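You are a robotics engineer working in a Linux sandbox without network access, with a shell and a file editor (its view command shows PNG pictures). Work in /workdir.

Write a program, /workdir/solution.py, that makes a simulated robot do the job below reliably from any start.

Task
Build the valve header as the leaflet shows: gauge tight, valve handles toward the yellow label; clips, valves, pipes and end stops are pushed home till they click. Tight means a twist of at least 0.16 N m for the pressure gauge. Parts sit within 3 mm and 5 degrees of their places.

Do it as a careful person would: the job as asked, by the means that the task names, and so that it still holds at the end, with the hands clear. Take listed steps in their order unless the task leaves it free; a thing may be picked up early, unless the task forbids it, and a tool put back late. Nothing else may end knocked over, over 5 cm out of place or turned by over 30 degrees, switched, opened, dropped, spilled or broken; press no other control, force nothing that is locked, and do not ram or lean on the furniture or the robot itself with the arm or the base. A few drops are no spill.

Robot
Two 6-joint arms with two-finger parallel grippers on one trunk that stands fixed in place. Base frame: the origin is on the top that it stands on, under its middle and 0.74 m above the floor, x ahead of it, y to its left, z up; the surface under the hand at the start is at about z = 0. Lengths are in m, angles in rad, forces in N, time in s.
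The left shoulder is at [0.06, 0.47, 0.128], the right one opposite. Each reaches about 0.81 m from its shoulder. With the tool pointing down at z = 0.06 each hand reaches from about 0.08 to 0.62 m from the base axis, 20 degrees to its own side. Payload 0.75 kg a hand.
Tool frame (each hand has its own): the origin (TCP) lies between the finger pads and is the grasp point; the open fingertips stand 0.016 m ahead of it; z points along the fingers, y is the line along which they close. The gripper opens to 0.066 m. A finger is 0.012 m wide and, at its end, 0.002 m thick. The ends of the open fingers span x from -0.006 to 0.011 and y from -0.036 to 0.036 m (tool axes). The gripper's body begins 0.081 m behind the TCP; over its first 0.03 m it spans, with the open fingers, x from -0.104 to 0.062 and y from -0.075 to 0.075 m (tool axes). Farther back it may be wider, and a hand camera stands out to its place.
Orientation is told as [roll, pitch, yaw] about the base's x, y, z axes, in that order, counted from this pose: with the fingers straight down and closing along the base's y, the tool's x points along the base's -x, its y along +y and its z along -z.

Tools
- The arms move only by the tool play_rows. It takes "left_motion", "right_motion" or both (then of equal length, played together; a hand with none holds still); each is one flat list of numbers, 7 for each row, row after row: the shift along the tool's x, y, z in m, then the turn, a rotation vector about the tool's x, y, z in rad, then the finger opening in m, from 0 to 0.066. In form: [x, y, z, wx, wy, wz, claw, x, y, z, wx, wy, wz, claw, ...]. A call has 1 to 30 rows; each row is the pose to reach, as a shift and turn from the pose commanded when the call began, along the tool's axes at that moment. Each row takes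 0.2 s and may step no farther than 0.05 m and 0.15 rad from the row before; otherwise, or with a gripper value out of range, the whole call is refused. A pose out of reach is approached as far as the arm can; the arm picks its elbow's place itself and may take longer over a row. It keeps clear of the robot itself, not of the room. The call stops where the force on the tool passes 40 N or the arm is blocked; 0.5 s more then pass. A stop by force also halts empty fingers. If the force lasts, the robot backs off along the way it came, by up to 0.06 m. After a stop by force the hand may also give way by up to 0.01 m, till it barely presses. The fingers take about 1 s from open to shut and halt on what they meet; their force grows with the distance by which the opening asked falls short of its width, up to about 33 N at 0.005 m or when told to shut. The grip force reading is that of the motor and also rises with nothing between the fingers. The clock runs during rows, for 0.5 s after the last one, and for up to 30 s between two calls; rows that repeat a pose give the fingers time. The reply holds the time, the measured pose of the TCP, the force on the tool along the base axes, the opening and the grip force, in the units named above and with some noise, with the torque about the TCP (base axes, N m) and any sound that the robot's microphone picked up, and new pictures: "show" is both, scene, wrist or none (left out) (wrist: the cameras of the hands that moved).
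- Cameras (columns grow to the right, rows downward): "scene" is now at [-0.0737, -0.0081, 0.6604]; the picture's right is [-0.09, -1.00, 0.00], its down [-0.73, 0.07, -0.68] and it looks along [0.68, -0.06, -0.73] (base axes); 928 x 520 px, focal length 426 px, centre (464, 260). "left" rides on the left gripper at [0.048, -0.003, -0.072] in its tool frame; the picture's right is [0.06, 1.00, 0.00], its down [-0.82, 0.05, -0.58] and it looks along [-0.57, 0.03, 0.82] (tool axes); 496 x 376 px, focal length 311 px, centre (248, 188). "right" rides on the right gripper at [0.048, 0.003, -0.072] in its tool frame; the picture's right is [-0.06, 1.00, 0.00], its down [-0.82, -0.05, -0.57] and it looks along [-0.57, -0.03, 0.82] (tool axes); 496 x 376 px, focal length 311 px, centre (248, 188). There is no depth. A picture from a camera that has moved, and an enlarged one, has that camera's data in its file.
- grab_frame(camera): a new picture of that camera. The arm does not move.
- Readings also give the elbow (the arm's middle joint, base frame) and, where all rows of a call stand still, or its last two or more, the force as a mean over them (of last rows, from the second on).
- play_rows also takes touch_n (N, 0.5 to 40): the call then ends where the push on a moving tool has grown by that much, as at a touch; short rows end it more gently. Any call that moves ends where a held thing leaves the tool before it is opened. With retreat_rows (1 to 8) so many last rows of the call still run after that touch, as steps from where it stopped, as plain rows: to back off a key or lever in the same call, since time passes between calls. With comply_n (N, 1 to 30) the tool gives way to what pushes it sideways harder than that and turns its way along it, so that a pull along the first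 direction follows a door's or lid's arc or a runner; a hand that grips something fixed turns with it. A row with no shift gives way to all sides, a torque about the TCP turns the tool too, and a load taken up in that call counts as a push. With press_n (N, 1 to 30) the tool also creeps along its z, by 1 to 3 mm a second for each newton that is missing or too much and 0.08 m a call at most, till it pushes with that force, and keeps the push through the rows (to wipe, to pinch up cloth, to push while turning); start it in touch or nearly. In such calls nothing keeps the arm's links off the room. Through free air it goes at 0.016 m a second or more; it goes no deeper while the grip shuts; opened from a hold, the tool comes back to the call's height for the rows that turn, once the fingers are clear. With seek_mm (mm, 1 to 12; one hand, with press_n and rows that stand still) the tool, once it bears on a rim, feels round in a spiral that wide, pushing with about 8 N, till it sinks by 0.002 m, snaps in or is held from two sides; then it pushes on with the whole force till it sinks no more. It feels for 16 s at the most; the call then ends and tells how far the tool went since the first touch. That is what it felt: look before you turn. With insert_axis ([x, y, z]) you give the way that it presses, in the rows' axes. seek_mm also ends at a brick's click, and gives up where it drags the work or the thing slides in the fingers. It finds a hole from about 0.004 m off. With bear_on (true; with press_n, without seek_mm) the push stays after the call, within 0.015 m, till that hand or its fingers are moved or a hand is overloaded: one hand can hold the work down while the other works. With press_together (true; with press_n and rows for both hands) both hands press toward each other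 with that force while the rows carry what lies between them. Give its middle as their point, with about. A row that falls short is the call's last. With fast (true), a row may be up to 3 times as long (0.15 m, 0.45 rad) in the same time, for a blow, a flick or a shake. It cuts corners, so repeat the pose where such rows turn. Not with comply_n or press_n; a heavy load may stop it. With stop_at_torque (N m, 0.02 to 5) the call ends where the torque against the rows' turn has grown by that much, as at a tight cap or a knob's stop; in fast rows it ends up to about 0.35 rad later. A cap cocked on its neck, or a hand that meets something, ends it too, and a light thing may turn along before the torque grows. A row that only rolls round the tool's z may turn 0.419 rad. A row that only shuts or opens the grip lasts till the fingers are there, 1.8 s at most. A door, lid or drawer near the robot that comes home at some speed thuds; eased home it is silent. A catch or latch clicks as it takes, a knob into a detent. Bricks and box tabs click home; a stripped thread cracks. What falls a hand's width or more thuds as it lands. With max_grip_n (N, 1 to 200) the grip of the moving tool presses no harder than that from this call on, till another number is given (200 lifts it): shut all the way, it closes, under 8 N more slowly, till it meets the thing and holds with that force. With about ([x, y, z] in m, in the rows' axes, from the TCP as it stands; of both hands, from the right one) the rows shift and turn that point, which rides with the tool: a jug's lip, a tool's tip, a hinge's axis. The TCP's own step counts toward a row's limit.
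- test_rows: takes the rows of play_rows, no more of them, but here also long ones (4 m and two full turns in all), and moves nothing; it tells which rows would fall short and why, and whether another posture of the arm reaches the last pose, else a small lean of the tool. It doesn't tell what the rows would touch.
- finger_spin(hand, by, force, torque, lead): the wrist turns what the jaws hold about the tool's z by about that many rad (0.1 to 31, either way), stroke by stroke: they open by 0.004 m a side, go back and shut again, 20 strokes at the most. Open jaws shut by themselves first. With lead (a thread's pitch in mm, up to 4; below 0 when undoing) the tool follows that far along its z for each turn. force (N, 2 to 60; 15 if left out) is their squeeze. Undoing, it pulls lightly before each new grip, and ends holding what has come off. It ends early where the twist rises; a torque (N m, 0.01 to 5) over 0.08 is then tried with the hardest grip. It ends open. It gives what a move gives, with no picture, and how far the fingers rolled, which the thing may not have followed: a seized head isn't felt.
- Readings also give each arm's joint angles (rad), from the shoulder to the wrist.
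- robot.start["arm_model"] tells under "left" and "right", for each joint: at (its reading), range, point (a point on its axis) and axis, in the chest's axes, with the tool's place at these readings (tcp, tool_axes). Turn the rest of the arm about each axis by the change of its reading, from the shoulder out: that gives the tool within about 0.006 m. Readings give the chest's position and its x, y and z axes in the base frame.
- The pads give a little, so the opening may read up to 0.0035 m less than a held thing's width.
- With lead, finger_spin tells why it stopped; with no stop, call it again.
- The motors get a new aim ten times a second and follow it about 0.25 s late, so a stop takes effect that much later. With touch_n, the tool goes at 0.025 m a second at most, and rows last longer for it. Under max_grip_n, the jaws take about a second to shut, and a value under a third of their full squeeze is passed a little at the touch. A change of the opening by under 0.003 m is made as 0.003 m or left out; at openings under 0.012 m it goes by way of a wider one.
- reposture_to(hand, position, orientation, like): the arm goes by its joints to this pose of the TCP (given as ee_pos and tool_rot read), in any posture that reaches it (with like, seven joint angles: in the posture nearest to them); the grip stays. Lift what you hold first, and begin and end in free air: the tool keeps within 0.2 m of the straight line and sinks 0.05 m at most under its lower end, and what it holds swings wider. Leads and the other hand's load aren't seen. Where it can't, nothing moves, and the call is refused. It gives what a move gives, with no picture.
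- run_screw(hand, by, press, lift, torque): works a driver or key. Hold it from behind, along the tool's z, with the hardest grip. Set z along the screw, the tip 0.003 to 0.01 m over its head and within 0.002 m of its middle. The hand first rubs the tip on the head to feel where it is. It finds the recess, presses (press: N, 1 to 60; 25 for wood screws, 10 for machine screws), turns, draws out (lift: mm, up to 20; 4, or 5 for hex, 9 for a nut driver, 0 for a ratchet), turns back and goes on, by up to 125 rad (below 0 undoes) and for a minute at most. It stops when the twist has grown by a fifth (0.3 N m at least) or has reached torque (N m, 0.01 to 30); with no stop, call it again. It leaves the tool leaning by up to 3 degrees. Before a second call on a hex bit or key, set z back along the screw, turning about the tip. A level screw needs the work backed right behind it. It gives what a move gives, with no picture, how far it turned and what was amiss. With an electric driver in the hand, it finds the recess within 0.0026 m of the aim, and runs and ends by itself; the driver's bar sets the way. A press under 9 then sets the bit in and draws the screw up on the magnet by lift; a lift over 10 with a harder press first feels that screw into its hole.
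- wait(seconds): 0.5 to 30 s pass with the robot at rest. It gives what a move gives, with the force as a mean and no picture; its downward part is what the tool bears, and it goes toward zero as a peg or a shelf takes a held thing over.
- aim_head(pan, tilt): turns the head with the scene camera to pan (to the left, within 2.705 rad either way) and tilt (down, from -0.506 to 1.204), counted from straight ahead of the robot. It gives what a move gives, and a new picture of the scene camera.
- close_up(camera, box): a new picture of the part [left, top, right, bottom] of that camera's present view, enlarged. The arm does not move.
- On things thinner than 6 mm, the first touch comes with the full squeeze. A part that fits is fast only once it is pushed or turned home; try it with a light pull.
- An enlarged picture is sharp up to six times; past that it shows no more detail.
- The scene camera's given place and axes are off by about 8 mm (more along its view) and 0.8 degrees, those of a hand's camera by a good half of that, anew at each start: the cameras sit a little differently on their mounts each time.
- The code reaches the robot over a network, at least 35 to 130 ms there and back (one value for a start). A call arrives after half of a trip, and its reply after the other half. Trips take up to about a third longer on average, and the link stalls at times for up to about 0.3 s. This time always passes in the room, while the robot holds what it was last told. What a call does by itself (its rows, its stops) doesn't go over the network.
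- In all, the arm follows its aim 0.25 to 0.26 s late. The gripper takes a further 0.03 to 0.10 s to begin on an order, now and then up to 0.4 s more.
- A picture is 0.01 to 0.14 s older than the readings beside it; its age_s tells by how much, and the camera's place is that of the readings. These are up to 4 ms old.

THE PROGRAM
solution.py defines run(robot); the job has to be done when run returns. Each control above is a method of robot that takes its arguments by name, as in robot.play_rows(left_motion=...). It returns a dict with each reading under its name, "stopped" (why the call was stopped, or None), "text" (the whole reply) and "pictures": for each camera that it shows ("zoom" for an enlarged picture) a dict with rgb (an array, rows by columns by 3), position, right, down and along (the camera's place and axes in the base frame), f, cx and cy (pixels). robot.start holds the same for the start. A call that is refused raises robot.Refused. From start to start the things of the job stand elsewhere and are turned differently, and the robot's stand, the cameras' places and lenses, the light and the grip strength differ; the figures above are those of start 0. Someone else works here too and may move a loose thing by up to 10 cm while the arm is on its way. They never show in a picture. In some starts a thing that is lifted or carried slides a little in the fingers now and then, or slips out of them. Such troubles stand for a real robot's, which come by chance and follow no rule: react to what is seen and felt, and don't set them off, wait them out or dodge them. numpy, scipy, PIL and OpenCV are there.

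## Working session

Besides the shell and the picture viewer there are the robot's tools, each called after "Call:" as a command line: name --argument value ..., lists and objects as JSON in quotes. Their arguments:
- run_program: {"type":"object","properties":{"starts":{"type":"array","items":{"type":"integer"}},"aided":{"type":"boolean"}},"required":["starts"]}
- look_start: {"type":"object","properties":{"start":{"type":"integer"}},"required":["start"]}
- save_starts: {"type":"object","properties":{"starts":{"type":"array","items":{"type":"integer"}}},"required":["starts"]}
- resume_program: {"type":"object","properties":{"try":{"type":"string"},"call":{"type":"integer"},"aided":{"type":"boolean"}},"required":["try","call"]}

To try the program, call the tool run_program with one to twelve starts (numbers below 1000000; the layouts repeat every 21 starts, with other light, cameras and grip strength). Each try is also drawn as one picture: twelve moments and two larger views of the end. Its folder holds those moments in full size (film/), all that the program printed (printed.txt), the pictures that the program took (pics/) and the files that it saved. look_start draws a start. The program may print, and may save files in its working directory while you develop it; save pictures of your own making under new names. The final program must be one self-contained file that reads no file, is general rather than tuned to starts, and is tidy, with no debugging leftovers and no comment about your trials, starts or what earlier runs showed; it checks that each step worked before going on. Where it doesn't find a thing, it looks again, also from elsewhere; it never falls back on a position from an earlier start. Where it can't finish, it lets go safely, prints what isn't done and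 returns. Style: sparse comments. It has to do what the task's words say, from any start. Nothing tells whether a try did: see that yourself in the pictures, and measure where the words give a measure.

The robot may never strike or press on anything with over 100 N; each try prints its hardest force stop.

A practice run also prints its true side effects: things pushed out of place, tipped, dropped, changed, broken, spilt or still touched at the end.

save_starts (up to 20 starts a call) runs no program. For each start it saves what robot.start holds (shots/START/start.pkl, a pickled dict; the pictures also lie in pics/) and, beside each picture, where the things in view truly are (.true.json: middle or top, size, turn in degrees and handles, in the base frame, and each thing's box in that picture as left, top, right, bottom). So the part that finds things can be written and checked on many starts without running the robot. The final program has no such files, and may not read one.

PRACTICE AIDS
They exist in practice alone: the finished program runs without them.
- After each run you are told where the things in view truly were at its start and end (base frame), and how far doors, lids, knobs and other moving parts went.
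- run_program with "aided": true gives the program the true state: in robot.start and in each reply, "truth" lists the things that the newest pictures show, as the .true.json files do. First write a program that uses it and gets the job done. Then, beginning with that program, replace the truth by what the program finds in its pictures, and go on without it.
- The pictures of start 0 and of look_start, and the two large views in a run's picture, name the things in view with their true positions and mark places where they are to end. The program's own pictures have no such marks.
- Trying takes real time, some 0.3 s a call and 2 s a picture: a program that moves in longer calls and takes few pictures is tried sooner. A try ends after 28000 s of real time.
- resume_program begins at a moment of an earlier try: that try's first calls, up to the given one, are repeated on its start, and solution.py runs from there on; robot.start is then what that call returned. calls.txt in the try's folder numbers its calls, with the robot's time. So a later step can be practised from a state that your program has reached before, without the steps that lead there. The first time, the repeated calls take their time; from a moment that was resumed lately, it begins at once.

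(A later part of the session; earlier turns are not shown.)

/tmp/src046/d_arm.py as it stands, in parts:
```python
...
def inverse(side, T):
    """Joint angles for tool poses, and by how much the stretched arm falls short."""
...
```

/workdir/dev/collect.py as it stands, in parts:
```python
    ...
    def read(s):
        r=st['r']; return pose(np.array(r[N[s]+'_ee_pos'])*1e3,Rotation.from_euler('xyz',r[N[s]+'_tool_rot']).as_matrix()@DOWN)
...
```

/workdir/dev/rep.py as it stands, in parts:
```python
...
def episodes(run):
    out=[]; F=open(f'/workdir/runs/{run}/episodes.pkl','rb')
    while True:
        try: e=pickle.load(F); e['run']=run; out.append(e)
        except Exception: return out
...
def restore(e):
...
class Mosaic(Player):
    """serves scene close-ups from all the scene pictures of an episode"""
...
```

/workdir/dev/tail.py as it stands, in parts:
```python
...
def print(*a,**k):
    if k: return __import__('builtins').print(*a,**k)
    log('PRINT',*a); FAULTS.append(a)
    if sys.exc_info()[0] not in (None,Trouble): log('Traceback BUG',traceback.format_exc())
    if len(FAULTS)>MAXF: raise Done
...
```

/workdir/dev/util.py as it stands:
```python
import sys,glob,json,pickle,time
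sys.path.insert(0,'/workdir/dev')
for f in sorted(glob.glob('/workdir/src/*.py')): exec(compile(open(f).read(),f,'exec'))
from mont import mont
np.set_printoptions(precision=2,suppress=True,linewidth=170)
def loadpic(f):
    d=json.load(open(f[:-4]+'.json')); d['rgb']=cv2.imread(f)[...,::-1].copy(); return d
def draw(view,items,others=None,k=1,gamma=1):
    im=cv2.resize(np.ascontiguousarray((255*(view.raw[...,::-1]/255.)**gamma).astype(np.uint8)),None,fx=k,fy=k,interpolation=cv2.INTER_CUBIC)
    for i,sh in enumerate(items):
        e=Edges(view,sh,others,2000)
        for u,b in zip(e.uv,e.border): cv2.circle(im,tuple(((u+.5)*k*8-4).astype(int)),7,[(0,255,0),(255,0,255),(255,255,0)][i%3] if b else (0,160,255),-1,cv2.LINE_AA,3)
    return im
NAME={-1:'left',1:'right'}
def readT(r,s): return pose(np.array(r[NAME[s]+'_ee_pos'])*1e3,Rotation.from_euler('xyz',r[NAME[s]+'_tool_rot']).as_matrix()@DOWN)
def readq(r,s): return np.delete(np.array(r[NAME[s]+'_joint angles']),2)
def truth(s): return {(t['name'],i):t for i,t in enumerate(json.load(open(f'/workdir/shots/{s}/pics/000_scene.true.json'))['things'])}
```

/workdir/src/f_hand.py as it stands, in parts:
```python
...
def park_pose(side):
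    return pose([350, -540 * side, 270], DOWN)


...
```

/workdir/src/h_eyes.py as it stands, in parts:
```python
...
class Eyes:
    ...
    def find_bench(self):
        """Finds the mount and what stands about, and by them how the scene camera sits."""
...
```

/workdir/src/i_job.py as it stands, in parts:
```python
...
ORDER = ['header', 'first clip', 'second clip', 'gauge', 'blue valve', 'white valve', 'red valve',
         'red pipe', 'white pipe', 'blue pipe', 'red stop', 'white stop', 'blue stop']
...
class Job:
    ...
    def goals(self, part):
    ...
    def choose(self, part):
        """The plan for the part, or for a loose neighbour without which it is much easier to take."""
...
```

```bash
cd /workdir && for s in 102 103 108; do echo == $s; ls runs/057_start$s | head -30 | tr '\n' ' '; cat runs/057_start$s/printed.txt | tail; tail -5 runs/057_start$s/log.txt | cut -c1-200; tail -3 runs/057_start$s/calls.txt; done; df -h /workdir /tmp; free -m; du -sh runs
```

```text
== 102
calls.txt episodes.pkl film film.png log.txt p0003_scene.png p0004_zoom.png p0005_zoom.png p0006_zoom.png p0007_zoom.png p0008_zoom.png p0009_zoom.png p0010_zoom.png p0011_zoom.png p0012_zoom.png pics printed.txt servo.pkl solution.py [9]   ends white valve 0.50 0.41 lead 0.08 [ 9.1 -4.1  0.1]
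[9]   inspect white valve 1 None (array([ 454.9, -279.8,   25.6]), array([ 9.1, -4.1,  0.1]))
[10]   ends red valve 0.54 0.51 lead 0.03 [-9.4  3.3  0.2]
[10]   inspect red valve 1 None (array([ 544.2, -281.9,   25.9]), array([-9.4,  3.3,  0.2]))
[11]   inspect gauge 2 None (array([595.9, 313.2,  52.4]), array([-0.4,  0. , 10. ]))
10 15.6 s close_up
11 17.4 s close_up
12 20.4 s close_up
== 103
calls.txt episodes.pkl film film.png log.txt o0000_bench.jpg p0003_scene.png p0004_zoom.png p0005_zoom.png p0006_zoom.png p0007_zoom.png p0008_zoom.png p0009_zoom.png p0010_zoom.png p0011_zoom.png p0012_zoom.png p0013_zoom.png p0014_zoom.png p0015_zoom.png p0016_zoom.png pics printed.txt servo.pkl solution.py [16]   first clip (array([ 625.1, -166.8,   26.3]), array([-0.1,  0. , 10. ]))
[16]   second clip (array([525.2, 354. ,  26.1]), array([-0. , -0.1, 10. ]))
[16]   blue stop (array([ 307.2, -300. ,   12. ]), array([-6.8, -7.4, -0. ]))
[16]   white stop (array([503.9, 401.7,  24.5]), array([-0., -0., 10.]))
[16]   red stop (array([ 400.8, -312.2,   10.6]), array([ 0.1, -0. , 10. ]))
15 40.6 s close_up
16 42.9 s close_up
17 48.3 s play_rows
== 108
calls.txt episodes.pkl film film.png log.txt p0003_scene.png p0004_zoom.png p0005_zoom.png p0006_zoom.png p0007_zoom.png p0008_zoom.png p0009_zoom.png p0010_zoom.png pics printed.txt servo.pkl solution.py [8]   inspect blue valve 1 None (array([ 297.2, -151.6,   20.5]), array([9.2, 2.2, 3.3]))
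[9]   ends white valve 0.50 0.40 lead 0.10 [ 7.3 -6.9  0.1]
[9]   inspect white valve 1 None (array([ 579. , -347.6,   25.8]), array([ 7.3, -6.9,  0.1]))
[10]   ends red valve 0.50 0.42 lead 0.09 [-9.  -4.3 -0. ]
[10]   inspect red valve 1 None (array([ 448.5, -322.3,   25.7]), array([-9. , -4.3, -0. ]))
9 15.1 s close_up
10 15.9 s close_up
11 19.8 s close_up
Filesystem      Size  Used Avail Use% Mounted on
/dev/vda        252G   16G   66G  20% /
/dev/vda        252G   16G   66G  20% /
               total        used        free      shared  buff/cache   available
Mem:            3984         450        2612          13        1187        3534
Swap:              0           0           0
14G	runs
```

```bash
cd /workdir && (dmesg 2>/dev/null | grep -i -E "oom|killed" | tail -5); cat > /tmp/t.py <<'E'
import resource
rss=lambda:resource.getrusage(resource.RUSAGE_SELF).ru_maxrss/1e3
print(rss())
exec(open('/workdir/dev/rep.py').read())
print('import',rss())
e=episodes('057_start104')[0]; print('episodes',rss()); job,a,k=restore(e); print('restore',rss())
job.eyes.robot=Mosaic(e); print('mosaic',rss())
job.eyes.find_bench(); print('bench',rss())
job.current=job.bench['header']
for h in job.hands: h.q=inverse(h.side,park_pose(h.side))[0]
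job.choose(job.bench['header']); print('choose',rss())
job.bench['header'].T=job.goals(job.bench['header'])[0]; job.bench['header'].home=True
for n in ORDER[1:]:
    if 'pipe' in n: continue
    job.current=job.bench[n]; job.choose(job.bench[n]); print(n,rss())
E
python3 /tmp/t.py
```

```text
10.852
import 97.18
episodes 103.324
restore 104.86
mosaic 129.564
bench 392.644
choose 392.644
first clip 392.644
second clip 392.644
gauge 392.644
blue valve 481.94
white valve 482.084
red valve 482.084
red stop 482.084
white stop 482.084
blue stop 482.084
```

```bash
cd /workdir && sed -n 1,355p src/g_plan.py
```

```text
# ---------------------------------------------------------------- grips and plans

PAD, TIP = np.array([3., 0, 7]), np.array([3., 0, 15])
BACK, SPARE, SNUG = 55., 12., 7.
REGRIP, HARD = 6., 20.
SLIDE, LIFT, PLACE = range(3)
# how far over its seat a part meets the rim
DEPTH = {'header': 26., 'clip': 7.5, 'gauge': 6., 'valve': 16.5, 'pipe': 18.5, 'stop': 15.5}


class Grips:
    """Tool poses in a part's axes, as kinds by twins, with their widths and costs; firm ones will do to fit it."""

    def __init__(self, part):
        rows = []
        for centre, across, width, cost, firm, *shallow in self.pinches(part):
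            along = unit(np.cross(across, -Z if abs(across[2]) < .9 else X))
            base = np.c_[along, across, np.cross(along, across)]
            for pitch in np.arange(-180, 180, 7.5 if part.kind == 'valve' else 5.625 if part.round else 11.25):
                for flip in (0, PI)[:1 if part.round and abs(across[2]) < .9 else 2]:
                    R = base @ rot(pitch * DEG * Y) @ rot(flip * Z)
                    rows.append((pose(centre - R @ (PAD + sum(shallow) * Z), R), width, cost, firm))
        T, self.width, self.cost, self.firm = (np.array(a) for a in zip(*rows))
        free = np.ones(len(T), bool)
        for back in (0, 8, 18, 32):
            P = hand_points(T @ pose(-back * Z), np.minimum(self.width + SPARE, OPEN))
            free &= (part.shape.distance(P.reshape(-1, 3)).min(0).reshape(len(T), -1) - HAND[:, 4] - WARY[:len(HAND)] / 2).min(1) > .3
        faces = np.array([(x, s, 15 - b, .1 * b + 1.3) for b in (-2, 2, 6, 12, 20, 30) for s in (-1, 1)
                          for x in np.linspace(-3.5 - .36 * b, 9.5 + .25 * b, 5)])
        P = np.tile(faces[:, :3], (len(T), 1, 1))
        P[..., 1] *= self.width[:, None] / 2 + faces[:, 3]
        P = P @ np.swapaxes(T[:, :3, :3], 1, 2) + T[:, None, :3, 3]
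        free &= part.shape.distance(P.reshape(-1, 3)).min(0).reshape(len(T), -1).min(1) > 0
        self.width, self.cost, self.firm = self.width[free], self.cost[free], self.firm[free]
        self.T = part.twins @ T[free, None]

    @staticmethod
    def pinches(part):
        p = lambda *v: np.array(v, float)
        if part.kind == 'header':
            yield from ((p(0, y, 1), X, 25.4, 0, True) for y in (-5,))
            yield from ((p(0, -23, 27.5), heading(a * DEG), 15.8, 3, True) for a in range(0, 180, 15))
        elif part.kind == 'clip':
            yield p(0, 0, 12), X, 45, 0, True
            yield p(0, 0, 15), Y, 20, 1.5, False
            yield from ((p(0, 0, z), X, 45, 2, False, 4) for z in (5, 9))
            yield from ((p(0, 0, 15), heading((90 + a) * DEG), 20 + .65 * abs(a), 2 + abs(a) / 10, False) for a in (-32, -16, 16, 32))
            yield from ((p(15, 0, 15), heading((90 + a) * DEG), 20 + .5 * abs(a), 5 + abs(a) / 10, False, 2) for a in range(-32, 33, 16))
        elif part.kind == 'gauge':
            yield p(.8, 0, 45), Y, 50, 0, True
            yield p(.8, 0, 50), X, 22.5, 0, True
            yield from ((p(.8, 0, 45), rot(a * DEG * X) @ Y, 50, abs(a) / 30, True) for a in (-50, -25, 25, 50))
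            yield from ((p(0, 0, 8), heading(a * DEG), 21.4, 4, False) for a in (60, 90, 120))
        elif part.kind == 'valve':
            yield from ((p(0, 0, 31) + 6.6 * heading(a * DEG), heading(a * DEG), 37.3, 0, True) for a in (-16.3, 0, 16.3))
            yield from ((p(0, 0, z), Y, 23, .5, True) for z in (24, 38))
            yield from ((p(0, 0, z), heading(a * DEG), 24, 2.5, z > 31) for z in (6, 55) for a in range(15, 180, 30))
            yield from ((p(0, 0, z), heading(a * DEG), 24, 4, False, 4) for z in (7, 54) for a in (-42, -9, 9, 42))
            yield p(0, 0, 31), Z, 62, 9, False
        elif part.kind == 'pipe':
            yield from ((p(0, 0, z), Y, 16, cost, True) for z, cost in ((55, 0), (70, .3)))
        else:
            yield from ((p(0, 0, z), Y, 24, cost, True) for z, cost in ((12.5, 0), (8, .5)))
            yield p(0, 0, 11), Z, 22, 2, False
            yield p(0, 0, 16), Y, 24, 3, False, 4


def clearance(obstacles, P, radii, reach=25.):
    """Least gap between balls (poses by balls by 3) and the obstacles or the table, for each pose."""
    least = np.minimum(P[..., 2] - radii, reach)
    lo, hi = obstacles.hulls().min(1), obstacles.hulls().max(1)
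    flat, r = P.reshape(-1, 3), np.broadcast_to(radii, P.shape[:-1]).ravel()
    least = least.ravel()
    pad = (r + reach)[:, None]
    upper, lower = flat + pad, flat - pad
    for k in np.flatnonzero((lo < upper.max(0)).all(1) & (hi > lower.min(0)).all(1)):
        i = np.flatnonzero(upper[:, 1] > lo[k, 1])
        i = i[(lower[i] < hi[k]).all(1) & (upper[i] > lo[k]).all(1)]
        if len(i):
            least[i] = np.minimum(least[i], obstacles.only([k]).distance(flat[i])[0] - r[i])
    return least.reshape(P.shape[:-1]).min(-1)


def lift_of(part):
    return max(DEPTH[part.kind] + 12, 22)


def free_spots(bench, part):
    """A level spot with room for a part in each zone of the table."""
    tall = bench.shape(part)
    tall = tall.only(tall.hulls()[..., 2].max(1) > BOARD_TOP + 3)
    spots = np.array([(x, y, 0.) for x in np.arange(300, 601, 20) for y in np.arange(-480, 481, 20)])
    spots[:, 2] = [bench.ground(p) for p in spots]
    margin = min(part.radius, 40) + 22
    level = [all(bench.ground(p + margin * heading(a)) == p[2] for a in np.arange(8) * PI / 4) for p in spots]
    space = tall.distance(spots + 12 * Z).min(0)
    merit = np.where(level & (space > margin - 5) & (spots[:, 2] <= BOARD_TOP), np.minimum(space, 75), -np.inf)
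    merit -= ramp(np.hypot(spots[:, 0] - 60, np.abs(spots[:, 1]) - 470), 480, 720) * 25
    if part.T is not None:
        merit -= np.linalg.norm(spots - part.centre(), axis=1) / 40
    zone = np.digitize(spots[:, 1], [-330, -170, -50, 50, 170, 330]) + 7 * ((spots[:, 0] < MIDDLE[0]) & (np.abs(spots[:, 1]) < 330))
    best = [np.where(zone == z, merit, -np.inf) for z in np.unique(zone)]
    return [spots[m.argmax()] for m in best if m.max() > -np.inf]


def drag_way(bench, part, side):
    """Shifts along which the header can be slid toward a shoulder, round what is in the way, and the toll up to each."""
    shifts = np.mgrid[-200:201:8, -200:201:8, :1].reshape(3, -1).T.astype(float)
    shifts = shifts[np.argsort(np.linalg.norm(shifts, axis=1))]
    near = bench.shape(part)
    near = near.only(near.hulls()[..., 2].max(1) > part.foot(part.T) + 3)
    gaps = clearance(near, apply(part.T, np.outer(np.linspace(-156, 138, 50), Y)) + shifts[:, None], 15.)
    ground = bench.ground(part.centre() + shifts)
    free = (gaps > min(3, gaps[0] - .5)) & (ground == ground[0])
    steps = cdist(shifts[free], shifts[free])
    cost, before = dijkstra((steps < 12) * steps * (1 + 4 * ramp(gaps[free], 10, 3)), indices=0, return_predecessors=True)
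    way = [(np.maximum(stretch(side, part.centre() + shifts[free]), 580) + cost / 12).argmin()]
    while way[0]:
        way.insert(0, before[way[0]])
    return shifts[free][way], cost[way] / 80


Plan = namedtuple('Plan', 'cost part hand grip width firm way', defaults=(None,) * 6)


class Planner:
    """Finds the grips, and the places to put a part down between them, that bring it to a goal."""

    def __init__(self, bench, hands, part, goals, extra=()):
        self.bench, self.hands, self.part = bench, hands, part
        self.obstacles = bench.shape(part)
        self.grips = part.grips = getattr(part, 'grips', None) or Grips(part)
        self.goals, self.extra = goals, list(extra)
        self.finish = np.min([self.table(T, True) for T in goals], 0) + np.where(self.grips.firm, 0, np.inf)
        self.places = None
        self.own = np.array([self.grips.cost + 2 * self.alike(hand, self.grips.T, part.used).max(1) for hand in hands])

    @staticmethod
    def alike(hand, tools, earlier):
        """How often the hand has been at about each of these poses before."""
        near = lambda T: np.linalg.norm((tools - T)[..., :3, :] / [1, 1, 1, 40], axis=(-1, -2))
        return sum((np.exp(-(near(T) / .5) ** 2) for side, T in earlier if side == hand.side), np.zeros(tools.shape[:-2]))

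    def rate(self, hand, tools, widths, exact, level=0., purpose=PLACE, margin=0.):
        """Cost of holding the part, and of coming and going, with each of these tool poses."""
        cost = np.full(len(tools), np.inf)
        i = np.flatnonzero(tools[:, 2, 2] < .3)
        poses = np.array([tools[i], tools[i] @ pose(-BACK * Z), pose(lift_of(self.part) * Z) @ tools[i]])
        q, room = hand.solve(poses)
        room = np.where(np.abs(q - q[0]).max((0, 2)) < 1, room.min(0), -1)
        if self.part.weight > HEAVY and purpose != SLIDE:
            room = np.minimum(room - .15 * (purpose == PLACE), (hand.strength - hand.strain(q[2])) / 100)
            room = np.minimum(room, q[::2, :, 2].min(0) - BENT + .2 * (purpose == LIFT))
        keep = np.flatnonzero(room > 0)
        opening = np.minimum(widths[i[keep]] + SNUG, OPEN)
        gaps = (hand_points(poses[0, keep], opening)[..., 2] - (RADII + WARY)[:len(HAND)]).min(1, initial=99) - level
        keep, opening, gaps = keep[gaps > -1], opening[gaps > -1], gaps[gaps > -1]
        if exact and len(keep):
            path = np.array([q[0, keep] + s * (q[n, keep] - q[0, keep]) for n, s in ((1, 0), (1, .2), (1, .5), (1, 1), (2, 1))])
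            gaps = clearance(self.obstacles, hand.points(path, opening), RADII + WARY, 6).min(0)
        i, room, lean = i[keep], room[keep], np.arccos(-tools[i[keep], 2, 2])
        tight = 2 * ramp(gaps, 3, 0) + 6 * ramp(gaps, 0, -2)
        cost[i] = np.where(gaps > -2, tight + 4 * ramp(room, .4, 0) ** 2 + margin * ramp(room, .14, .04) + .7 * lean ** 2, np.inf)
        cost[i] += 4 * ramp(q[0, keep, 2], .85, .35) ** 2
        if purpose != PLACE:
            cost += 4 * ramp(tools[:, 2, :3] @ hand.lens[:3, 2], -.65, -.1)
        else:
            cost[i] += 3 * ramp(q[0, keep, 2], 1.15, .7)
        return cost

    def costs(self, hand, T, exact, purpose):
        g = self.grips
        level = 0 if exact else apply(T, self.part.skin)[:, 2].min()
        tools, widths = (T @ g.T).reshape(-1, 4, 4), np.repeat(g.width, g.T.shape[1])
        return self.rate(hand, tools, widths, exact, level, purpose, 8 if purpose == PLACE else 4).reshape(g.T.shape[:2])

    def table(self, T, exact):
        return np.array([self.costs(hand, T, exact, PLACE).min(1) for hand in self.hands])

    def free_places(self):
        part, out = self.part, list(self.extra)
        tall = self.obstacles.only(self.obstacles.hulls()[..., 2].max(1) > BOARD_TOP + 3)
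        for spot in free_spots(self.bench, part):
            for rest in part.lying(15 if part.kind in ('valve', 'header') else 30, True):
                T = shifted(rest, spot)
                stays = rest[2, 2] > .9 or part.kind != 'header'
                if stays and tall.distance(apply(T, part.skin[::3])).min() > 8 and not self.bench.straddles(part, T):
                    out.append(T)
        return out

    def survey_places(self):
        if self.places is None:
            self.places = self.free_places()
            self.exact = np.zeros(len(self.places), bool)
            self.tables = np.array([self.table(T, False) for T in self.places]).reshape(-1, *self.finish.shape)
            self.toll = REGRIP + np.array([self.risk(T) for T in self.places])

    def risk(self, T):
        """What speaks against leaving the part like this: it may roll, topple or catch."""
        part, upright = self.part, abs(T[2, 2]) > .9
        if part.kind == 'clip':
            return 12 if abs(T[2, 0]) > .9 else 0 if upright else 2
        return 3 * (part.round and not upright) + 1.5 * (upright and part.radius > 30) + 6 * (part.foot(T) > RAISED)

    def onward(self):
        """The cost from each place on, and from each grip on."""
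        held = self.finish + self.own
        lying = np.full(len(self.places), np.inf)
        for _ in range(3 * bool(self.places)):
            lying = (self.tables + held).min((1, 2)) + self.toll
            held = np.minimum(self.finish, (self.tables + lying[:, None, None]).min(0)) + self.own
        return lying, held

    def confirmed(self, place, lying, held):
        """Checks the places of the best plan from this place on for obstacles; true if all had been checked."""
        for _ in range(4):
            if not self.exact[place]:
                self.tables[place], self.exact[place] = self.table(self.places[place], True), True
                return False
            h, c = np.unravel_index((self.tables[place] + held).argmin(), held.shape)
            via = self.tables[:, h, c] + lying
            if self.finish[h, c] <= via.min():
                break
            place = via.argmin()
        return True

    def first_grips(self, hand, T, load):
        return self.costs(hand, T, True, load) + 2.5 * self.alike(hand, T @ self.grips.T, self.part.failed)

    def lift(self, T):
        """The best plan for lifting the part from a pose."""
        g, first = self.grips, np.array([self.first_grips(hand, T, LIFT) for hand in self.hands])
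        held = self.finish + self.own
        if np.isfinite(first.min()) and (first.min(2) + held).min() > REGRIP + 1:
            self.survey_places()
            while self.places:
                lying, held = self.onward()
                h, c = np.unravel_index((first.min(2) + held).argmin(), held.shape)
                via = self.tables[:, h, c] + lying
                if self.finish[h, c] <= via.min() or self.confirmed(via.argmin(), lying, held):
                    break
        total = first + held[..., None]
        h, c, t = np.unravel_index(total.argmin(), total.shape)
        return Plan(total.min(), self.part, self.hands[h], g.T[c, t], g.width[c], g.firm[c])

    def drag(self, hand):
        """The best plan that begins with this hand sliding the part toward its shoulder."""
        g, part, plans = self.grips, self.part, []
        (way, toll), first = drag_way(self.bench, part, hand.side), self.first_grips(hand, part.T, SLIDE)
        far = stretch(hand.side, part.centre() + way)
        for c, t in np.argwhere(np.isfinite(first)):
            q, room = hand.solve(np.array([shifted(part.T @ g.T[c, t], v) for v in way]))
            gaps = clearance(self.obstacles, hand.points(q, g.width[c]), RADII + WARY, 1)
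            n = np.logical_and.accumulate((room > min(room[0], .08) - .02) & (gaps > gaps[0] - 1)).sum()
            if far[n - 1] < far[0] - 12:
                plans.append(Plan(1 + first[c, t] / 2 + toll[n - 1], part, hand, g.T[c, t], g.width[c], False, way[1:n]))
        if not plans:
            return Plan(np.inf)
        best = min(plans, key=lambda plan: plan.cost + far[len(plan.way)] / 12)
        return best._replace(cost=best.cost + min(self.lift(shifted(part.T, best.way[-1])).cost, far[len(best.way)] / 20))

    def pick(self):
        slides = self.part.weight > HEAVY and self.part.foot(self.part.T) < RAISED
        return min([self.lift(self.part.T)] + [self.drag(hand) for hand in self.hands if slides], key=lambda plan: plan.cost)

    def put(self, hand, firm):
        """Where to take the held part (back, if nowhere else), as which twin, and whether that is a goal."""
        def best(T, exact):
            poses = T @ self.part.twins
            level = 0 if exact else apply(T, self.part.skin)[:, 2].min()
            cost = self.rate(hand, poses @ hand.grip, np.full(len(poses), hand.width), exact, level)
            cost += .1 * np.abs(hand.solve(poses @ hand.grip)[0] - hand.q).max(1)
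            return cost.min(), T, self.part.twins[cost.argmin()]

        cost, *goal = min((best(T, True) for T in self.goals), key=lambda b: b[0])
        cost += 0 if firm else np.inf
        if cost > REGRIP + 2:
            self.survey_places()
            found = [best(T, False) for T in self.places]
            checked = set()
            while self.places:
                lying, held = self.onward()
                via = np.array([f[0] for f in found]) + np.minimum(lying, 80)
                i = int(via.argmin())
                if not via[i] < cost:
                    break
                if i not in checked:
                    found[i] = best(self.places[i], True)
                    checked.add(i)
                elif self.confirmed(i, lying, held):
                    return *found[i][1:], False
        return (*goal, True) if np.isfinite(cost) else (*best(self.part.T, False)[1:], False)


def route(hand, goal, obstacles, opening):
    """Joint angles along a free way to the goal, arched as high as it needs to be."""
    def gaps(path):
        P, n = hand.points(path, opening), len(HAND)
        least = np.minimum(clearance(obstacles, P[:, :n], (RADII + WARY)[:n]), clearance(obstacles, P[:, n:], RADII[n:]))
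        if hand.held is None:
            return least
        T = hand.pose(path) @ inv(hand.grip)
        P = hand.held.skin[::3] @ np.swapaxes(T[:, :3, :3], 1, 2) + T[:, None, :3, 3]
        return np.minimum(least, clearance(obstacles, P, 1.))

    def levelled(path):
        """Keeps a heavy part from tilting on the way."""
        T = hand.pose(path)
        ups = T[:, :3, :3] @ hand.grip[2, :3]
        want = ups[0] + np.outer(np.linspace(0, 1, len(path)), ups[-1] - ups[0])
        q, room = hand.solve(np.array([nudged(A, 0, swing(a, b)) for A, a, b in zip(T, ups, want)]))
        return q if room.min() > -.03 and np.abs(np.diff(q, axis=0)).max() < .5 else path

    def spaced(corners, step):
        fine = np.concatenate([np.linspace(a, b, 30, endpoint=False) for a, b in zip(corners, corners[1:])] + [corners[-1:]])
        fine = levelled(fine) if heavy else fine
        P = hand.points(fine, opening)[:, [0, len(HAND) - 4, len(HAND) - 1]]
        way = np.r_[0, np.cumsum(np.linalg.norm(np.diff(P, axis=0), axis=-1).max(1) + 1e-6)]
        at = np.linspace(0, way[-1], int(way[-1] / step) + 2)
        return np.array([np.interp(at, way, joint) for joint in fine.T]).T, at

    def ways():
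        yield [start, goal]
        heights = [hand.pose(q)[2, 3] for q in (start, goal)]
        for top in np.arange(min(heights) + 25, 380, 25):
            a, b = (hand.raised(q, max(top - z, 15)) for q, z in zip((start, goal), heights))
            yield [start, a, b, goal]
            yield [start, a, (a + b) / 2 - [0, .25, 0, 0, 0, 0], b, goal]
        for n in range(200):
            if best[1] > -3 - n / 25:
                return
            a, b = (hand.raised(q, RNG.uniform(20, 200)) for q in (start, goal))
            via = [a + s * (b - a) + RNG.normal(size=6) * [.2, .2, .2, .3, .3, .5] - [0, .2, 0, 0, 0, 0]
                   for s in ((.5,), (.15, .85))[n % 2]]
            yield [start, a, *np.clip(via, LOW + [0, 0, .77, 0, 0, 0], HIGH), b, goal]

    start, heavy = hand.q, hand.load > HEAVY
    ends = np.minimum(gaps(np.array([start, goal])).min(), 6) - 3
    best = -np.inf, -np.inf, None
    for corners in ways():
        path, at = spaced(corners, 12)
        margin = (gaps(path) - np.minimum(ends + np.minimum(at, at[-1] - at) / 5, 16)).min()
        best = max(best, (min(margin, 0) - at[-1] / 100, margin, corners), key=lambda b: b[0])
        if margin > 0:
            break
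    path, _ = spaced(best[2], 8)
    if best[1] < -8 and gaps(path).min() < 0:
        raise Trouble('no free way')
    at, i = [], 0
    while i < len(path) - 1:
        i += int(np.clip(1 + min(i, len(path) - 1 - i) / 2.5, 1, 2 if heavy else 5 if hand.held is None else 4))
        at.append(min(i, len(path) - 1))
    return path[at]
```

```bash
cd /workdir && grep -v "slide\|jaws\|bear\|wrig" runs/057_start105/log.txt | sed -n 24,215p | cut -c1-175
```

```text
[17]   second clip (array([602.6, 262.1,  26.1]), array([-0.1,  0. , 10. ]))
[17]   blue stop (array([ 478.7, -267.6,   24.6]), array([ 0.1, -0. , 10. ]))
[17]   white stop (array([513.8, 372.9,  24.5]), array([ 0.,  0., 10.]))
[17]   red stop (array([ 475.2, -332.8,   10.6]), array([ 0.1, -0. , 10. ]))
[23]   locate left 0.48 n221 [-5.3  6.  -1.5][0.7 0.7 1.2]
[23]   locate left 0.44 n308 [-0.8 -0.  -0.2][-0.1  0.1 -0.1]
[23]   locate left 0.47 n298 [ 0.5 -0.9  0.1][0.  0.1 0.1]
[23] lens left [ 6.9  1.9 -9.3][ 0.3 -0.2 -0.2] [-0.  -0.2  0.4 -0.   0.8  1.2] [-2.4  2.7 -1.1]
[30]   locate right 0.49 n314 [-3.1 -2.2 -0.3][-0.9  0.3 -1.6]
[30]   locate right 0.49 n325 [-0.6  1.2  1.1][0.1 0.4 0.4]
[30]   locate right 0.50 n286 [ 0.3  1.5 -0.6][-0.   0.1  0. ]
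[30] lens right [-3.3  0.6  4.6][-0.2 -0.6  0.3] [ 0.4  0.1 -0.5 -0.2  1.4  1.9] [ 1.4 -0.2 -2. ]
[31] SAVED prep 31  t=107 real=508 robot=233
[31] plan header left w 15.8 firm False cost 6.4 z [ 6.8 -1.8 -7.1] at [568.   50.8  30.2] [-56.  56.   0.] 7s
[34]   locate left 0.32 n207 [ 2.5 -0.8 -3.9][-0.1 -0.2  0.2]
[35]   spot header [ 0.6 -1.2 -1.6][0.5 0.1 0.4]
[37]   locate left 0.33 n181 [ 0.9 -0.9 -4.3][-0.2 -0.1  0. ]
[38]   spot header [ 0.3 -0.  -0.9][-0.6 -0.  -0.5]
[49]   inspect header 3 None (array([510.7, 101.9,  30.7]), array([ 0.1,  0. , 10. ]))
[49]   inspect blue valve 0 None False
[51]   inspect blue valve 0 None False
[51] plan header left w 25.4 firm True cost 4.1 z [-0.1 -5.6 -8.3] at [510.7 101.9  30.7] False 2s
[53]   locate left 0.28 n242 [-0.1 -5.5 -2.4][ 0.2 -0.1 -0.3]
[54]   spot header [ 2.4 -4.  -0. ][ 0.6 -0.3 -0.1]
[56]   locate left 0.25 n208 [ 0.8 -5.  -2. ][ 0. -0.  0.]
[57]   spot header [ 0.2 -1.5 -0.5][-0.2  0.   0. ]
[61]   grip 0.33 w25.6 [ 2.1 -0.  -4.1][-0.2 -0.  -0.1] true[519.  92.  75.] 90.0 0
[61]  put True [419.4  52.9  57.5] z [-0.  -5.6 -8.3] 0s
[63]   grip 0.36 w25.6 [ 0.8  0.4 -0.9][-0.3  0.   0.8] true[424.  41. 102.] 90.0 0
[64]   locate left 0.37 n81 [ 0.  -0.1  1.4][-0.2  0.5 -0.1]
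[67]   held 0.26 off [ 2.2 -1.4  3.7] tilt [-1.3  0.6] yaw 1.3 dgrip [ 1.9 -0.1 -1.8][-0.3  0.1 -0.3] true[427.  40. 102.] 91.0 1
[70]   held 0.25 off [ 3.4 -4.1 -3.1] tilt [ 0.1 -0. ] yaw 0.6 dgrip [ 1.5 -0.2  0.1][ 0.   0.  -0.1] true[428.  37.  95.] 90.0 1
[73]   held 0.23 off [ 3.  -2.5 -4.9] tilt [-0.5 -0.5] yaw 0.5 dgrip [0.1 0.2 0.4][-0.4  0.   0.9] true[427.  38.  94.] 90.0 1
[74]     tap [0. 0.] -> [-0.6  0.4 19.6] F [ 1.9 -0.5 -6.5]
[74] NOTE feel header True 1
[78]   grip 0.22 w25.6 [-8.5  0.1 -4.4][ 1.   0.  -0.6] true[424.  36.  99.] 91.0 8
[79]   locate left 0.40 n46 [0.  0.1 0.5][ 0.  0. -0.]
[82]   held 0.26 off [-1.2 -2.3 -9.9] tilt [ 0.3 -7.2] yaw 0.9 dgrip [ 6.5 -0.   2.8][ 0.2  7.5 -0.3] true[424.  38.  87.] 91.0 7
[85]   held 0.20 off [-0.9 -5.9 -0.8] tilt [ 0.3 -0.1] yaw 0.2 dgrip [ 0.7 -0.  -0.6][ 0.2  0.  -0.2] true[425.  35.  97.] 90.0 0
[88]   held 0.19 off [ 1.3 -5.8 -0.8] tilt [-0.2  0. ] yaw 0.6 dgrip [ 0.1 -0.  -0.1][ 0.1  0.  -0. ] true[427.  35.  97.] 90.0 1
[89]     tap [0. 0.] -> [ 0.8 -0.1 28.7] F [ 1.  -1.2  2.6]
[90]     tap [-1.1  0. ] -> [ 0.1  0.2 27.8] F [-2.   3.  -1.6]
[91]     tap [-2.3 -0. ] -> [ 0.9 -0.9 28.7] F [ 3.4 -3.2  0.4]
[92]     tap [-2.8  0.3] -> [-1.3  1.  27.9] F [-2.5  2.4 -1.6]
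[93]     tap [ 1.1 -0.1] -> [ 0.4 -0.8 28. ] F [-4.   3.3 -0.7]
[94]     tap [-3.2  0.2] -> [-2.5 -0.4 28.5] F [ 6.2 -4.3  2.6]
[95]     tap [1.6 0.4] -> [ 3.1  0.2 28.3] F [-2.8  2.  -1.1]
[96]     tap [1.4 0.3] -> [ 3.2 -0.3 28.6] F [ 2.  -0.7 -1.7]
[97]     tap [-3.   0.4] -> [-2.2  0.6 27.7] F [-3.1  2.5  0.7]
[97] NOTE feel header False 9
[100]   grip 0.25 w25.6 [-4.8 -0.1  3.1][ 0.1  0.  -0.1] true[426.  36. 102.] 91.0 1
[101]   locate left 0.42 n132 [ 0.4  0.4 -0.1][0.1 0.2 0.3]
[104]   held 0.18 off [-1.5  0.2 -4.1] tilt [ 0.7 -1. ] yaw 0.9 dgrip [ 4.5 -0.2 -2.5][ 0.5  1.1 -0.3] true[425.  41.  93.] 91.0 1
[107]   held 0.19 off [-0.6 -2.5 -1. ] tilt [ 0. -0.] yaw 0.2 dgrip [ 0.4 -0.1 -0.3][0.2 0.  0.2] true[425.  38.  97.] 90.0 1
[110]   held 0.18 off [ 1.3 -2.9  0.4] tilt [ 0.  -0.1] yaw 0.9 dgrip [-0.1  0.1  0.1][-0.1  0.  -0.3] true[427.  38.  98.] 91.0 1
[111]     tap [-0.8  0. ] -> [ 3.5 -1.6 31.1] F [ 0.7 -0.5  5.4]
[112]     tap [-1.3  0.5] -> [ 1.9 -1.9 30.7] F [-1.   0.3  5.4]
[113]     tap [-1.8  1. ] -> [ 2.  -1.7 31. ] F [0.1 0.6 4.1]
[114]     tap [-2.7  1.5] -> [ 1.  -0.1 30.4] F [-3.7  3.5 -0.4]
[115]     tap [-3.2  1.6] -> [ 0.4 -0.3 31.9] F [ 4.6 -2.6  6.6]
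[116]     tap [-4.1  1.7] -> [-1.8 -0.8 31.3] F [-7.   4.5 -1. ]
[117]     tap [-5.6  2. ] -> [-2.5  0.1 31. ] F [ 2.8 -1.3  3.5]
[118]     tap [-3.5  1.9] -> [-0.5 -0.2 31.7] F [ 5.7 -3.9  6.2]
[119]     tap [-6.4  2. ] -> [-3.7 -0.7 30.9] F [ 2.4 -1.5  3.9]
[119] NOTE feel header False 9
[120] PRINT header: it does not go in
[121]  put False [560. 183.  30.] z [ 0.1 -6.8 -7.3] 0s
[123]   grip 0.29 w25.6 [-3.7  0.2  3.4][-0.4  0.   0.6] true[564. 166.  72.] 90.0 1
[124]   locate left 0.24 n82 [ 0.8  0.4 -1.6][ 0.2 -0.5  0.1]
[129] plan header left w 15.8 firm True cost 7.8 z [ 7.1 -0.  -7. ] at [561.  178.5  33. ] False 2s
[131]   locate left 0.17 n99 [ 6.4  0.1 -0.7][ 0.  -0.2  0.2]
[132]   spot header [ 2.4  0.7 -2.7][-0.1  1.3  0.7]
[134]   locate left 0.11 n94 [ 5.7  0.5 -1.5][-0.   0.1  0.1]
[135]   spot header [ 1.5  0.  -0.1][-0.  -1.4 -0.2]
[139]   grip 0.42 w15.1 [ 2.6  0.2 -4.8][ 0.2 -0.   0.1] true[567. 169.  76.] 90.0 0
[139]  put True [419.4  52.9  57.5] z [ 7.   0.1 -7.1] 0s
[141]   grip 0.41 w15.1 [-0.2 -0.   0.3][ 0.1 -0.9 -0.1] true[427.  38. 104.] 90.0 0
[142]   locate left 0.36 n87 [-1.9  0.9 -2.1][ 0.3  0.6 -0.1]
[145]   held 0.42 off [ 1.4 -0.4  1.4] tilt [ 2.9 -0.1] yaw 0.6 dgrip [ 0.9  0.1 -0.9][-0.   2.9  0.1] true[426.  40. 101.] 90.0 1
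[148]   held 0.41 off [ 7.9  3.6 -3.6] tilt [ 0.2 -0.2] yaw 0.9 dgrip [ 0.  -0.1 -0. ][-0.  -0.  -0.1] true[432.  44.  96.] 91.0 2
[151]   held 0.43 off [ 6.1  2.3 -2.4] tilt [ 0.  -0.3] yaw 0.5 dgrip [-0.1  0.1  0. ][ 0.1 -0.   0.1] true[430.  43.  97.] 90.0 2
[152]     tap [0. 0.] -> [ 1.  -1.5 24.9] F [ 2.4 -6.2 -2. ]
[153]     tap [-1.2  0.5] -> [ 1.1 -0.3 25. ] F [ 2.2 -2.9 -3.7]
[154]     tap [-2.1  0.6] -> [-0.9 -1.1 24.2] F [ 2.4 -4.7 -3. ]
[155]     tap [-3.   1.1] -> [-2.3  0.4 22.2] F [-0.2 -0.6 -5.9]
[155] NOTE feel header True 4
[159]   grip 0.35 w15.3 [ 2.1 -1.5  0.9][ 1.4  0.  -2.9] true[428.  37. 105.] 91.0 5
[160]   locate left 0.24 n15 [ 0.2 -0.   0.1][-0. -0. -0.]
[163]   held 0.40 off [ 5.4 -0.9  2. ] tilt [5.1 0.5] yaw 0.1 dgrip [ 1.   0.  -1.7][0.6 5.1 0.3] true[430.  40. 102.] 90.0 4
[166]   held 0.39 off [ 5.6 -0.2  0.9] tilt [0.  0.4] yaw 0.7 dgrip [-0.  0.  0.][ 0.  -0.   0.1] true[429.  40. 101.] 91.0 2
[169]   held 0.39 off [ 5.9 -0.5  1.4] tilt [-0.1  0.6] yaw 0.5 dgrip [-0.2 -0.2 -0.1][ 0.1 -0.  -0.4] true[430.  40. 101.] 91.0 2
[170]     tap [-0.8  0. ] -> [-1.2 -1.  23.4] F [ 1.1 -6.2 -3.2]
[171]     tap [1.  0.4] -> [ 0.7 -0.4 23.5] F [-1.2  3.5 -5. ]
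[172]     tap [-2.2  0.6] -> [-1.8 -0.4 22. ] F [ 0.9 -1.6 -5. ]
[172] NOTE feel header True 3
[176]   grip 0.35 w14.5 [ 2.7 -1.8 -1.4][ 1.8  0.  -2.6] true[424.  39. 104.] 90.0 4
[177]   locate left 0.00 n0 [ 0.1 -0.2  0.2][-0. -0. -0.]
[180]   held 0.39 off [ 1.9 -0.3 -1.3] tilt [3.8 0.1] yaw 0.1 dgrip [ 0.9  0.  -1.2][0.8 3.5 0.3] true[427.  40.  99.] 90.0 2
[183]   held 0.37 off [ 5.7 -0.3  3. ] tilt [-0.   0.6] yaw 0.9 dgrip [ 0.1 -0.1 -0. ][-0.1 -0.  -0. ] true[430.  40. 103.] 90.0 1
[186]   held 0.37 off [5.4 0.1 1.6] tilt [0.1 0.2] yaw 0.7 dgrip [-0.1  0.  -0.2][-0.1  0.3  0.1] true[431.  40. 101.] 90.0 2
[187]     tap [-1.6  0. ] -> [-1.9 -1.3 22.8] F [-3.5  4.2 -5.1]
[187] NOTE feel header True 1
[189] PRINT header: it does not go in
[190]  put False [542.9 480.8  16. ] z [ 2.8 -7.8 -5.6] 1s
[193]   grip 0.40 w12.6 [-0.1  0.9  1.9][-0.6 -9.7  2.7] true[539. 473.  58.] 13.0 11
[194]   locate left 0.25 n117 [-3.3 -0.1  0.1][ 0.  -0.  -0.9]
[199] plan header left w 15.8 firm True cost 4.0 z [ 0.  -7.1 -7.1] at [540.  478.6  17.4] False 1s
[201]   locate left 0.24 n49 [ 0.1 -2.5 -5.1][-0.3  0.6 -0.1]
[202]   spot header [ 2. -3. -4.][-0.7 -0.6  0.8]
[204]   locate left 0.27 n45 [ 0.2 -1.3 -5.6][-0.1  0.1  0.1]
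[205]   spot header [-0.1  0.2 -0.8][ 0.   0.5 -0.1]
[207] PRINT header: the grip on the header missed
[212]   inspect blue valve 0 None False
[214]   inspect blue valve 0 None False
[214] plan header left w 15.8 firm True cost 4.9 z [-0.9 -3.8 -9.2] at [541.8 475.8  12.6] False 1s
[216]   locate left 0.14 n7 [ 0.5  1.4 -5.8][0.  0.1 0. ]
[217]   spot header [ 0.   0.7 -0.1][-0.2  0.4 -0.1]
[219]   locate left 0.07 n9 [ 0.2  1.4 -5.7][-0.1  0.1  0.1]
[220]   spot header [ 0.4  0.4 -0.1][-0.2 -0.1 -0. ]
[223] PRINT header: the grip on the header missed
[228]   inspect blue valve 0 None False
[230]   inspect blue valve 0 None False
[230] plan header left w 15.8 firm True cost 5.5 z [-3.3 -2.1 -9.2] at [542.3 476.9  12.4] False 1s
[232]   locate left 0.29 n34 [ 1.6  0.8 -6.1][0.1 0.  0. ]
[233]   spot header [ 0.3 -0.9 -0.5][-0.5  1.3  0. ]
[235]   locate left 0.19 n15 [ 1.3  0.6 -5.6][-0.1  0.   0.1]
[236]   spot header [0.3 0.4 0.1][ 0.4 -0.6 -0.1]
[238] PRINT header: the grip on the header missed
[243]   inspect blue valve 0 None False
[245]   inspect blue valve 0 None False
[245] plan header left w 15.8 firm True cost 5.5 z [ 1.8 -7.  -6.9] at [542.8 476.3  12. ] False 1s
[247]   locate left 0.28 n31 [ 0.6 -0.6 -6. ][-0.  -0.   0.1]
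[248]   spot header [-1.3 -0.8 -0.1][ 0.3 -0.7  0.2]
[250]   locate left 0.24 n35 [ 0.3 -0.9 -5.7][-0.1 -0.   0.1]
[251]   spot header [-0.2  0.2 -0.2][0.3 0.  0. ]
[254] PRINT header: the grip on the header missed
[259]   inspect blue valve 0 None False
[261]   inspect blue valve 0 None False
[261] plan header left w 15.8 firm True cost 7.5 z [-0.9 -3.8 -9.2] at [541.2 475.8  11.7] False 2s
[263]   locate left 0.15 n9 [ 0.5  1.1 -5.7][-0.1  0.   0.1]
[264]   spot header [1.3 0.8 0.1][-0.2  0.3 -0. ]
[266]   locate left 0.14 n7 [ 0.   1.1 -5.7][-0.1  0.1  0.1]
[267]   spot header [0.1 0.3 0.1][-0.2 -0.2  0. ]
[269] PRINT header: the grip on the header missed
[274]   inspect blue valve 0 None False
[276]   inspect blue valve 0 None False
[276] plan header left w 15.8 firm True cost 8.0 z [-3.3 -2.1 -9.2] at [542.7 476.8  11.9] False 1s
[278]   locate left 0.30 n42 [-1.7  0.5 -5.6][-0.3  0.4 -0.4]
[279]   spot header [-2.2 -1.5 -0.1][-0.2  0.4 -0.4]
[281]   locate left 0.15 n19 [ 1.7  0.9 -5.8][-0.1  0.1  0.1]
[282]   spot header [ 0.7  0.4 -0. ][ 0.1  0.1 -0. ]
[284] PRINT header: the grip on the header missed
[289]   inspect blue valve 0 None False
[291]   inspect blue valve 0 None False
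[291] plan header left w 15.8 firm True cost 8.1 z [ 1.8 -7.  -6.9] at [541.1 475.7  11.7] False 2s
[293]   locate left 0.27 n31 [ 0.1 -0.2 -5.7][0.1 0.1 0.2]
[294]   spot header [-0.9  0.   0.4][ 0.3 -1.   0. ]
[296]   locate left 0.26 n29 [ 0.8 -0.7 -5.2][-0.2 -0.1  0.2]
[297]   spot header [0.2 0.7 0. ][0.1 0.1 0. ]
[299] PRINT header: the grip on the header missed
[304]   inspect blue valve 0 None False
[306]   inspect blue valve 0 None False
[306] plan header left w 25.4 firm True cost 7.6 z [-3.6 -1.1 -9.3] at [540.5 476.4  12.1] False 2s
[308]   locate left 0.15 n20 [ 2.9  0.6 -6. ][-0.  -0.3  0.2]
[309]   spot header [ 2.5  0.9 -0.2][-0.   0.6  0. ]
[311]   locate left 0.16 n11 [ 1.3  0.4 -5.4][-0.   0.2  0.1]
[312]   spot header [-0.2  0.2  0. ][ 0.5  0.2 -0. ]
[317]   grip 0.45 w25.8 [ 3.5  0.1 -4. ][ 0.2 -0.   0.3] true[541. 472.  60.] 16.0 0
[317]  put True [419.4  52.9  57.5] z [-0.  -3.9 -9.2] 0s
[320]   grip 0.48 w25.8 [ 0.1 -0.1 -0.3][-0. -0.  0.] true[424.  40. 105.] 90.0 1
[321]   locate left 0.47 n94 [0.6 0.4 2.2][-0.1 -0.1  0.4]
[324]   held 0.45 off [ 0.9 -1.1 -3.7] tilt [-0.1 -1. ] yaw 0.5 dgrip [-0.4  0.   0.2][-0. -1.  0.] true[427.  39.  95.] 90.0 1
[327]   held 0.46 off [ 1.  -0.  -6.6] tilt [-0.1  0.2] yaw 0.5 dgrip [0.  0.  0.1][-0. -0.  0.] true[427.  40.  92.] 90.0 0
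[330]   held 0.47 off [ 0.1  1.2 -2.4] tilt [-0.1  0.1] yaw 0.6 dgrip [ 0. -0. -0.][0. 0. 0.] true[426.  41.  96.] 90.0 0
[331]     tap [0. 0.] -> [-0.5 -0.1 19.9] F [-0.7  1.3 -6.6]
[331] NOTE feel header True 1
[335]   grip 0.47 w25.6 [ 0.6 -0.1 -0.1][-0.3 -0.   0.1] true[424.  42. 100.] 90.0 2
[336]   locate left 0.45 n74 [ 0.5 -0.   0.8][-0.  -0.1  0. ]
[339]   held 0.45 off [ 3.2 -0.9 -1.6] tilt [-0.2 -1.4] yaw 1.1 dgrip [-0.5  0.1  0.1][-0.  -1.3 -0.1] true[428.  39.  97.] 90.0 1
[342]   held 0.45 off [-0.8  0.2 -7.3] tilt [-0.1 -0.3] yaw -0.1 dgrip [ 0.1 -0.1  0.1][-0.  -0.   0.2] true[424.  40.  92.] 90.0 0
[345]   held 0.45 off [ 1.4 -0.2 -5.4] tilt [-0.1  0.2] yaw 0.9 dgrip [ 0.  -0.  -0.1][0.1 0.  0. ] true[426.  40.  93.] 90.0 1
[346]     tap [0. 0.] -> [ 0.5 -0.6 19.3] F [ 8.8 -6.4 -5.4]
[346] NOTE feel header True 1
[351] NOTE seated header True 0.42 0.52 [-0.1 -0.8 -0.8][ 0.2 -0.  -0. ] true[425.  40.  66.] 90.0 0
[353]   inspect blue valve 0 None False
[355]   inspect blue valve 0 None False
[355] SAVED header 355 true[425.  40.  66.] 90.0 0 t=728 real=1550 robot=1177
[355] plan first clip right w 45.0 firm True cost 2.9 z [  0.1  -0.1 -10. ] at [ 553.5 -188.4   26.3] False 3s
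[357]   locate right 0.43 n398 [-1.2 -0.5 -1.4][-0.1  0.   0.1]
[358]   spot first clip [ 0.2 -0.2 -0.4][ 1.5 -0.2  0.2]
[360]   locate right 0.48 n363 [-0.5  0.2 -0.8][-0.2  0.2  0. ]
[361]   spot first clip [ 0.4 -0.1  0. ][ 0.5 -0.  -0. ]
```

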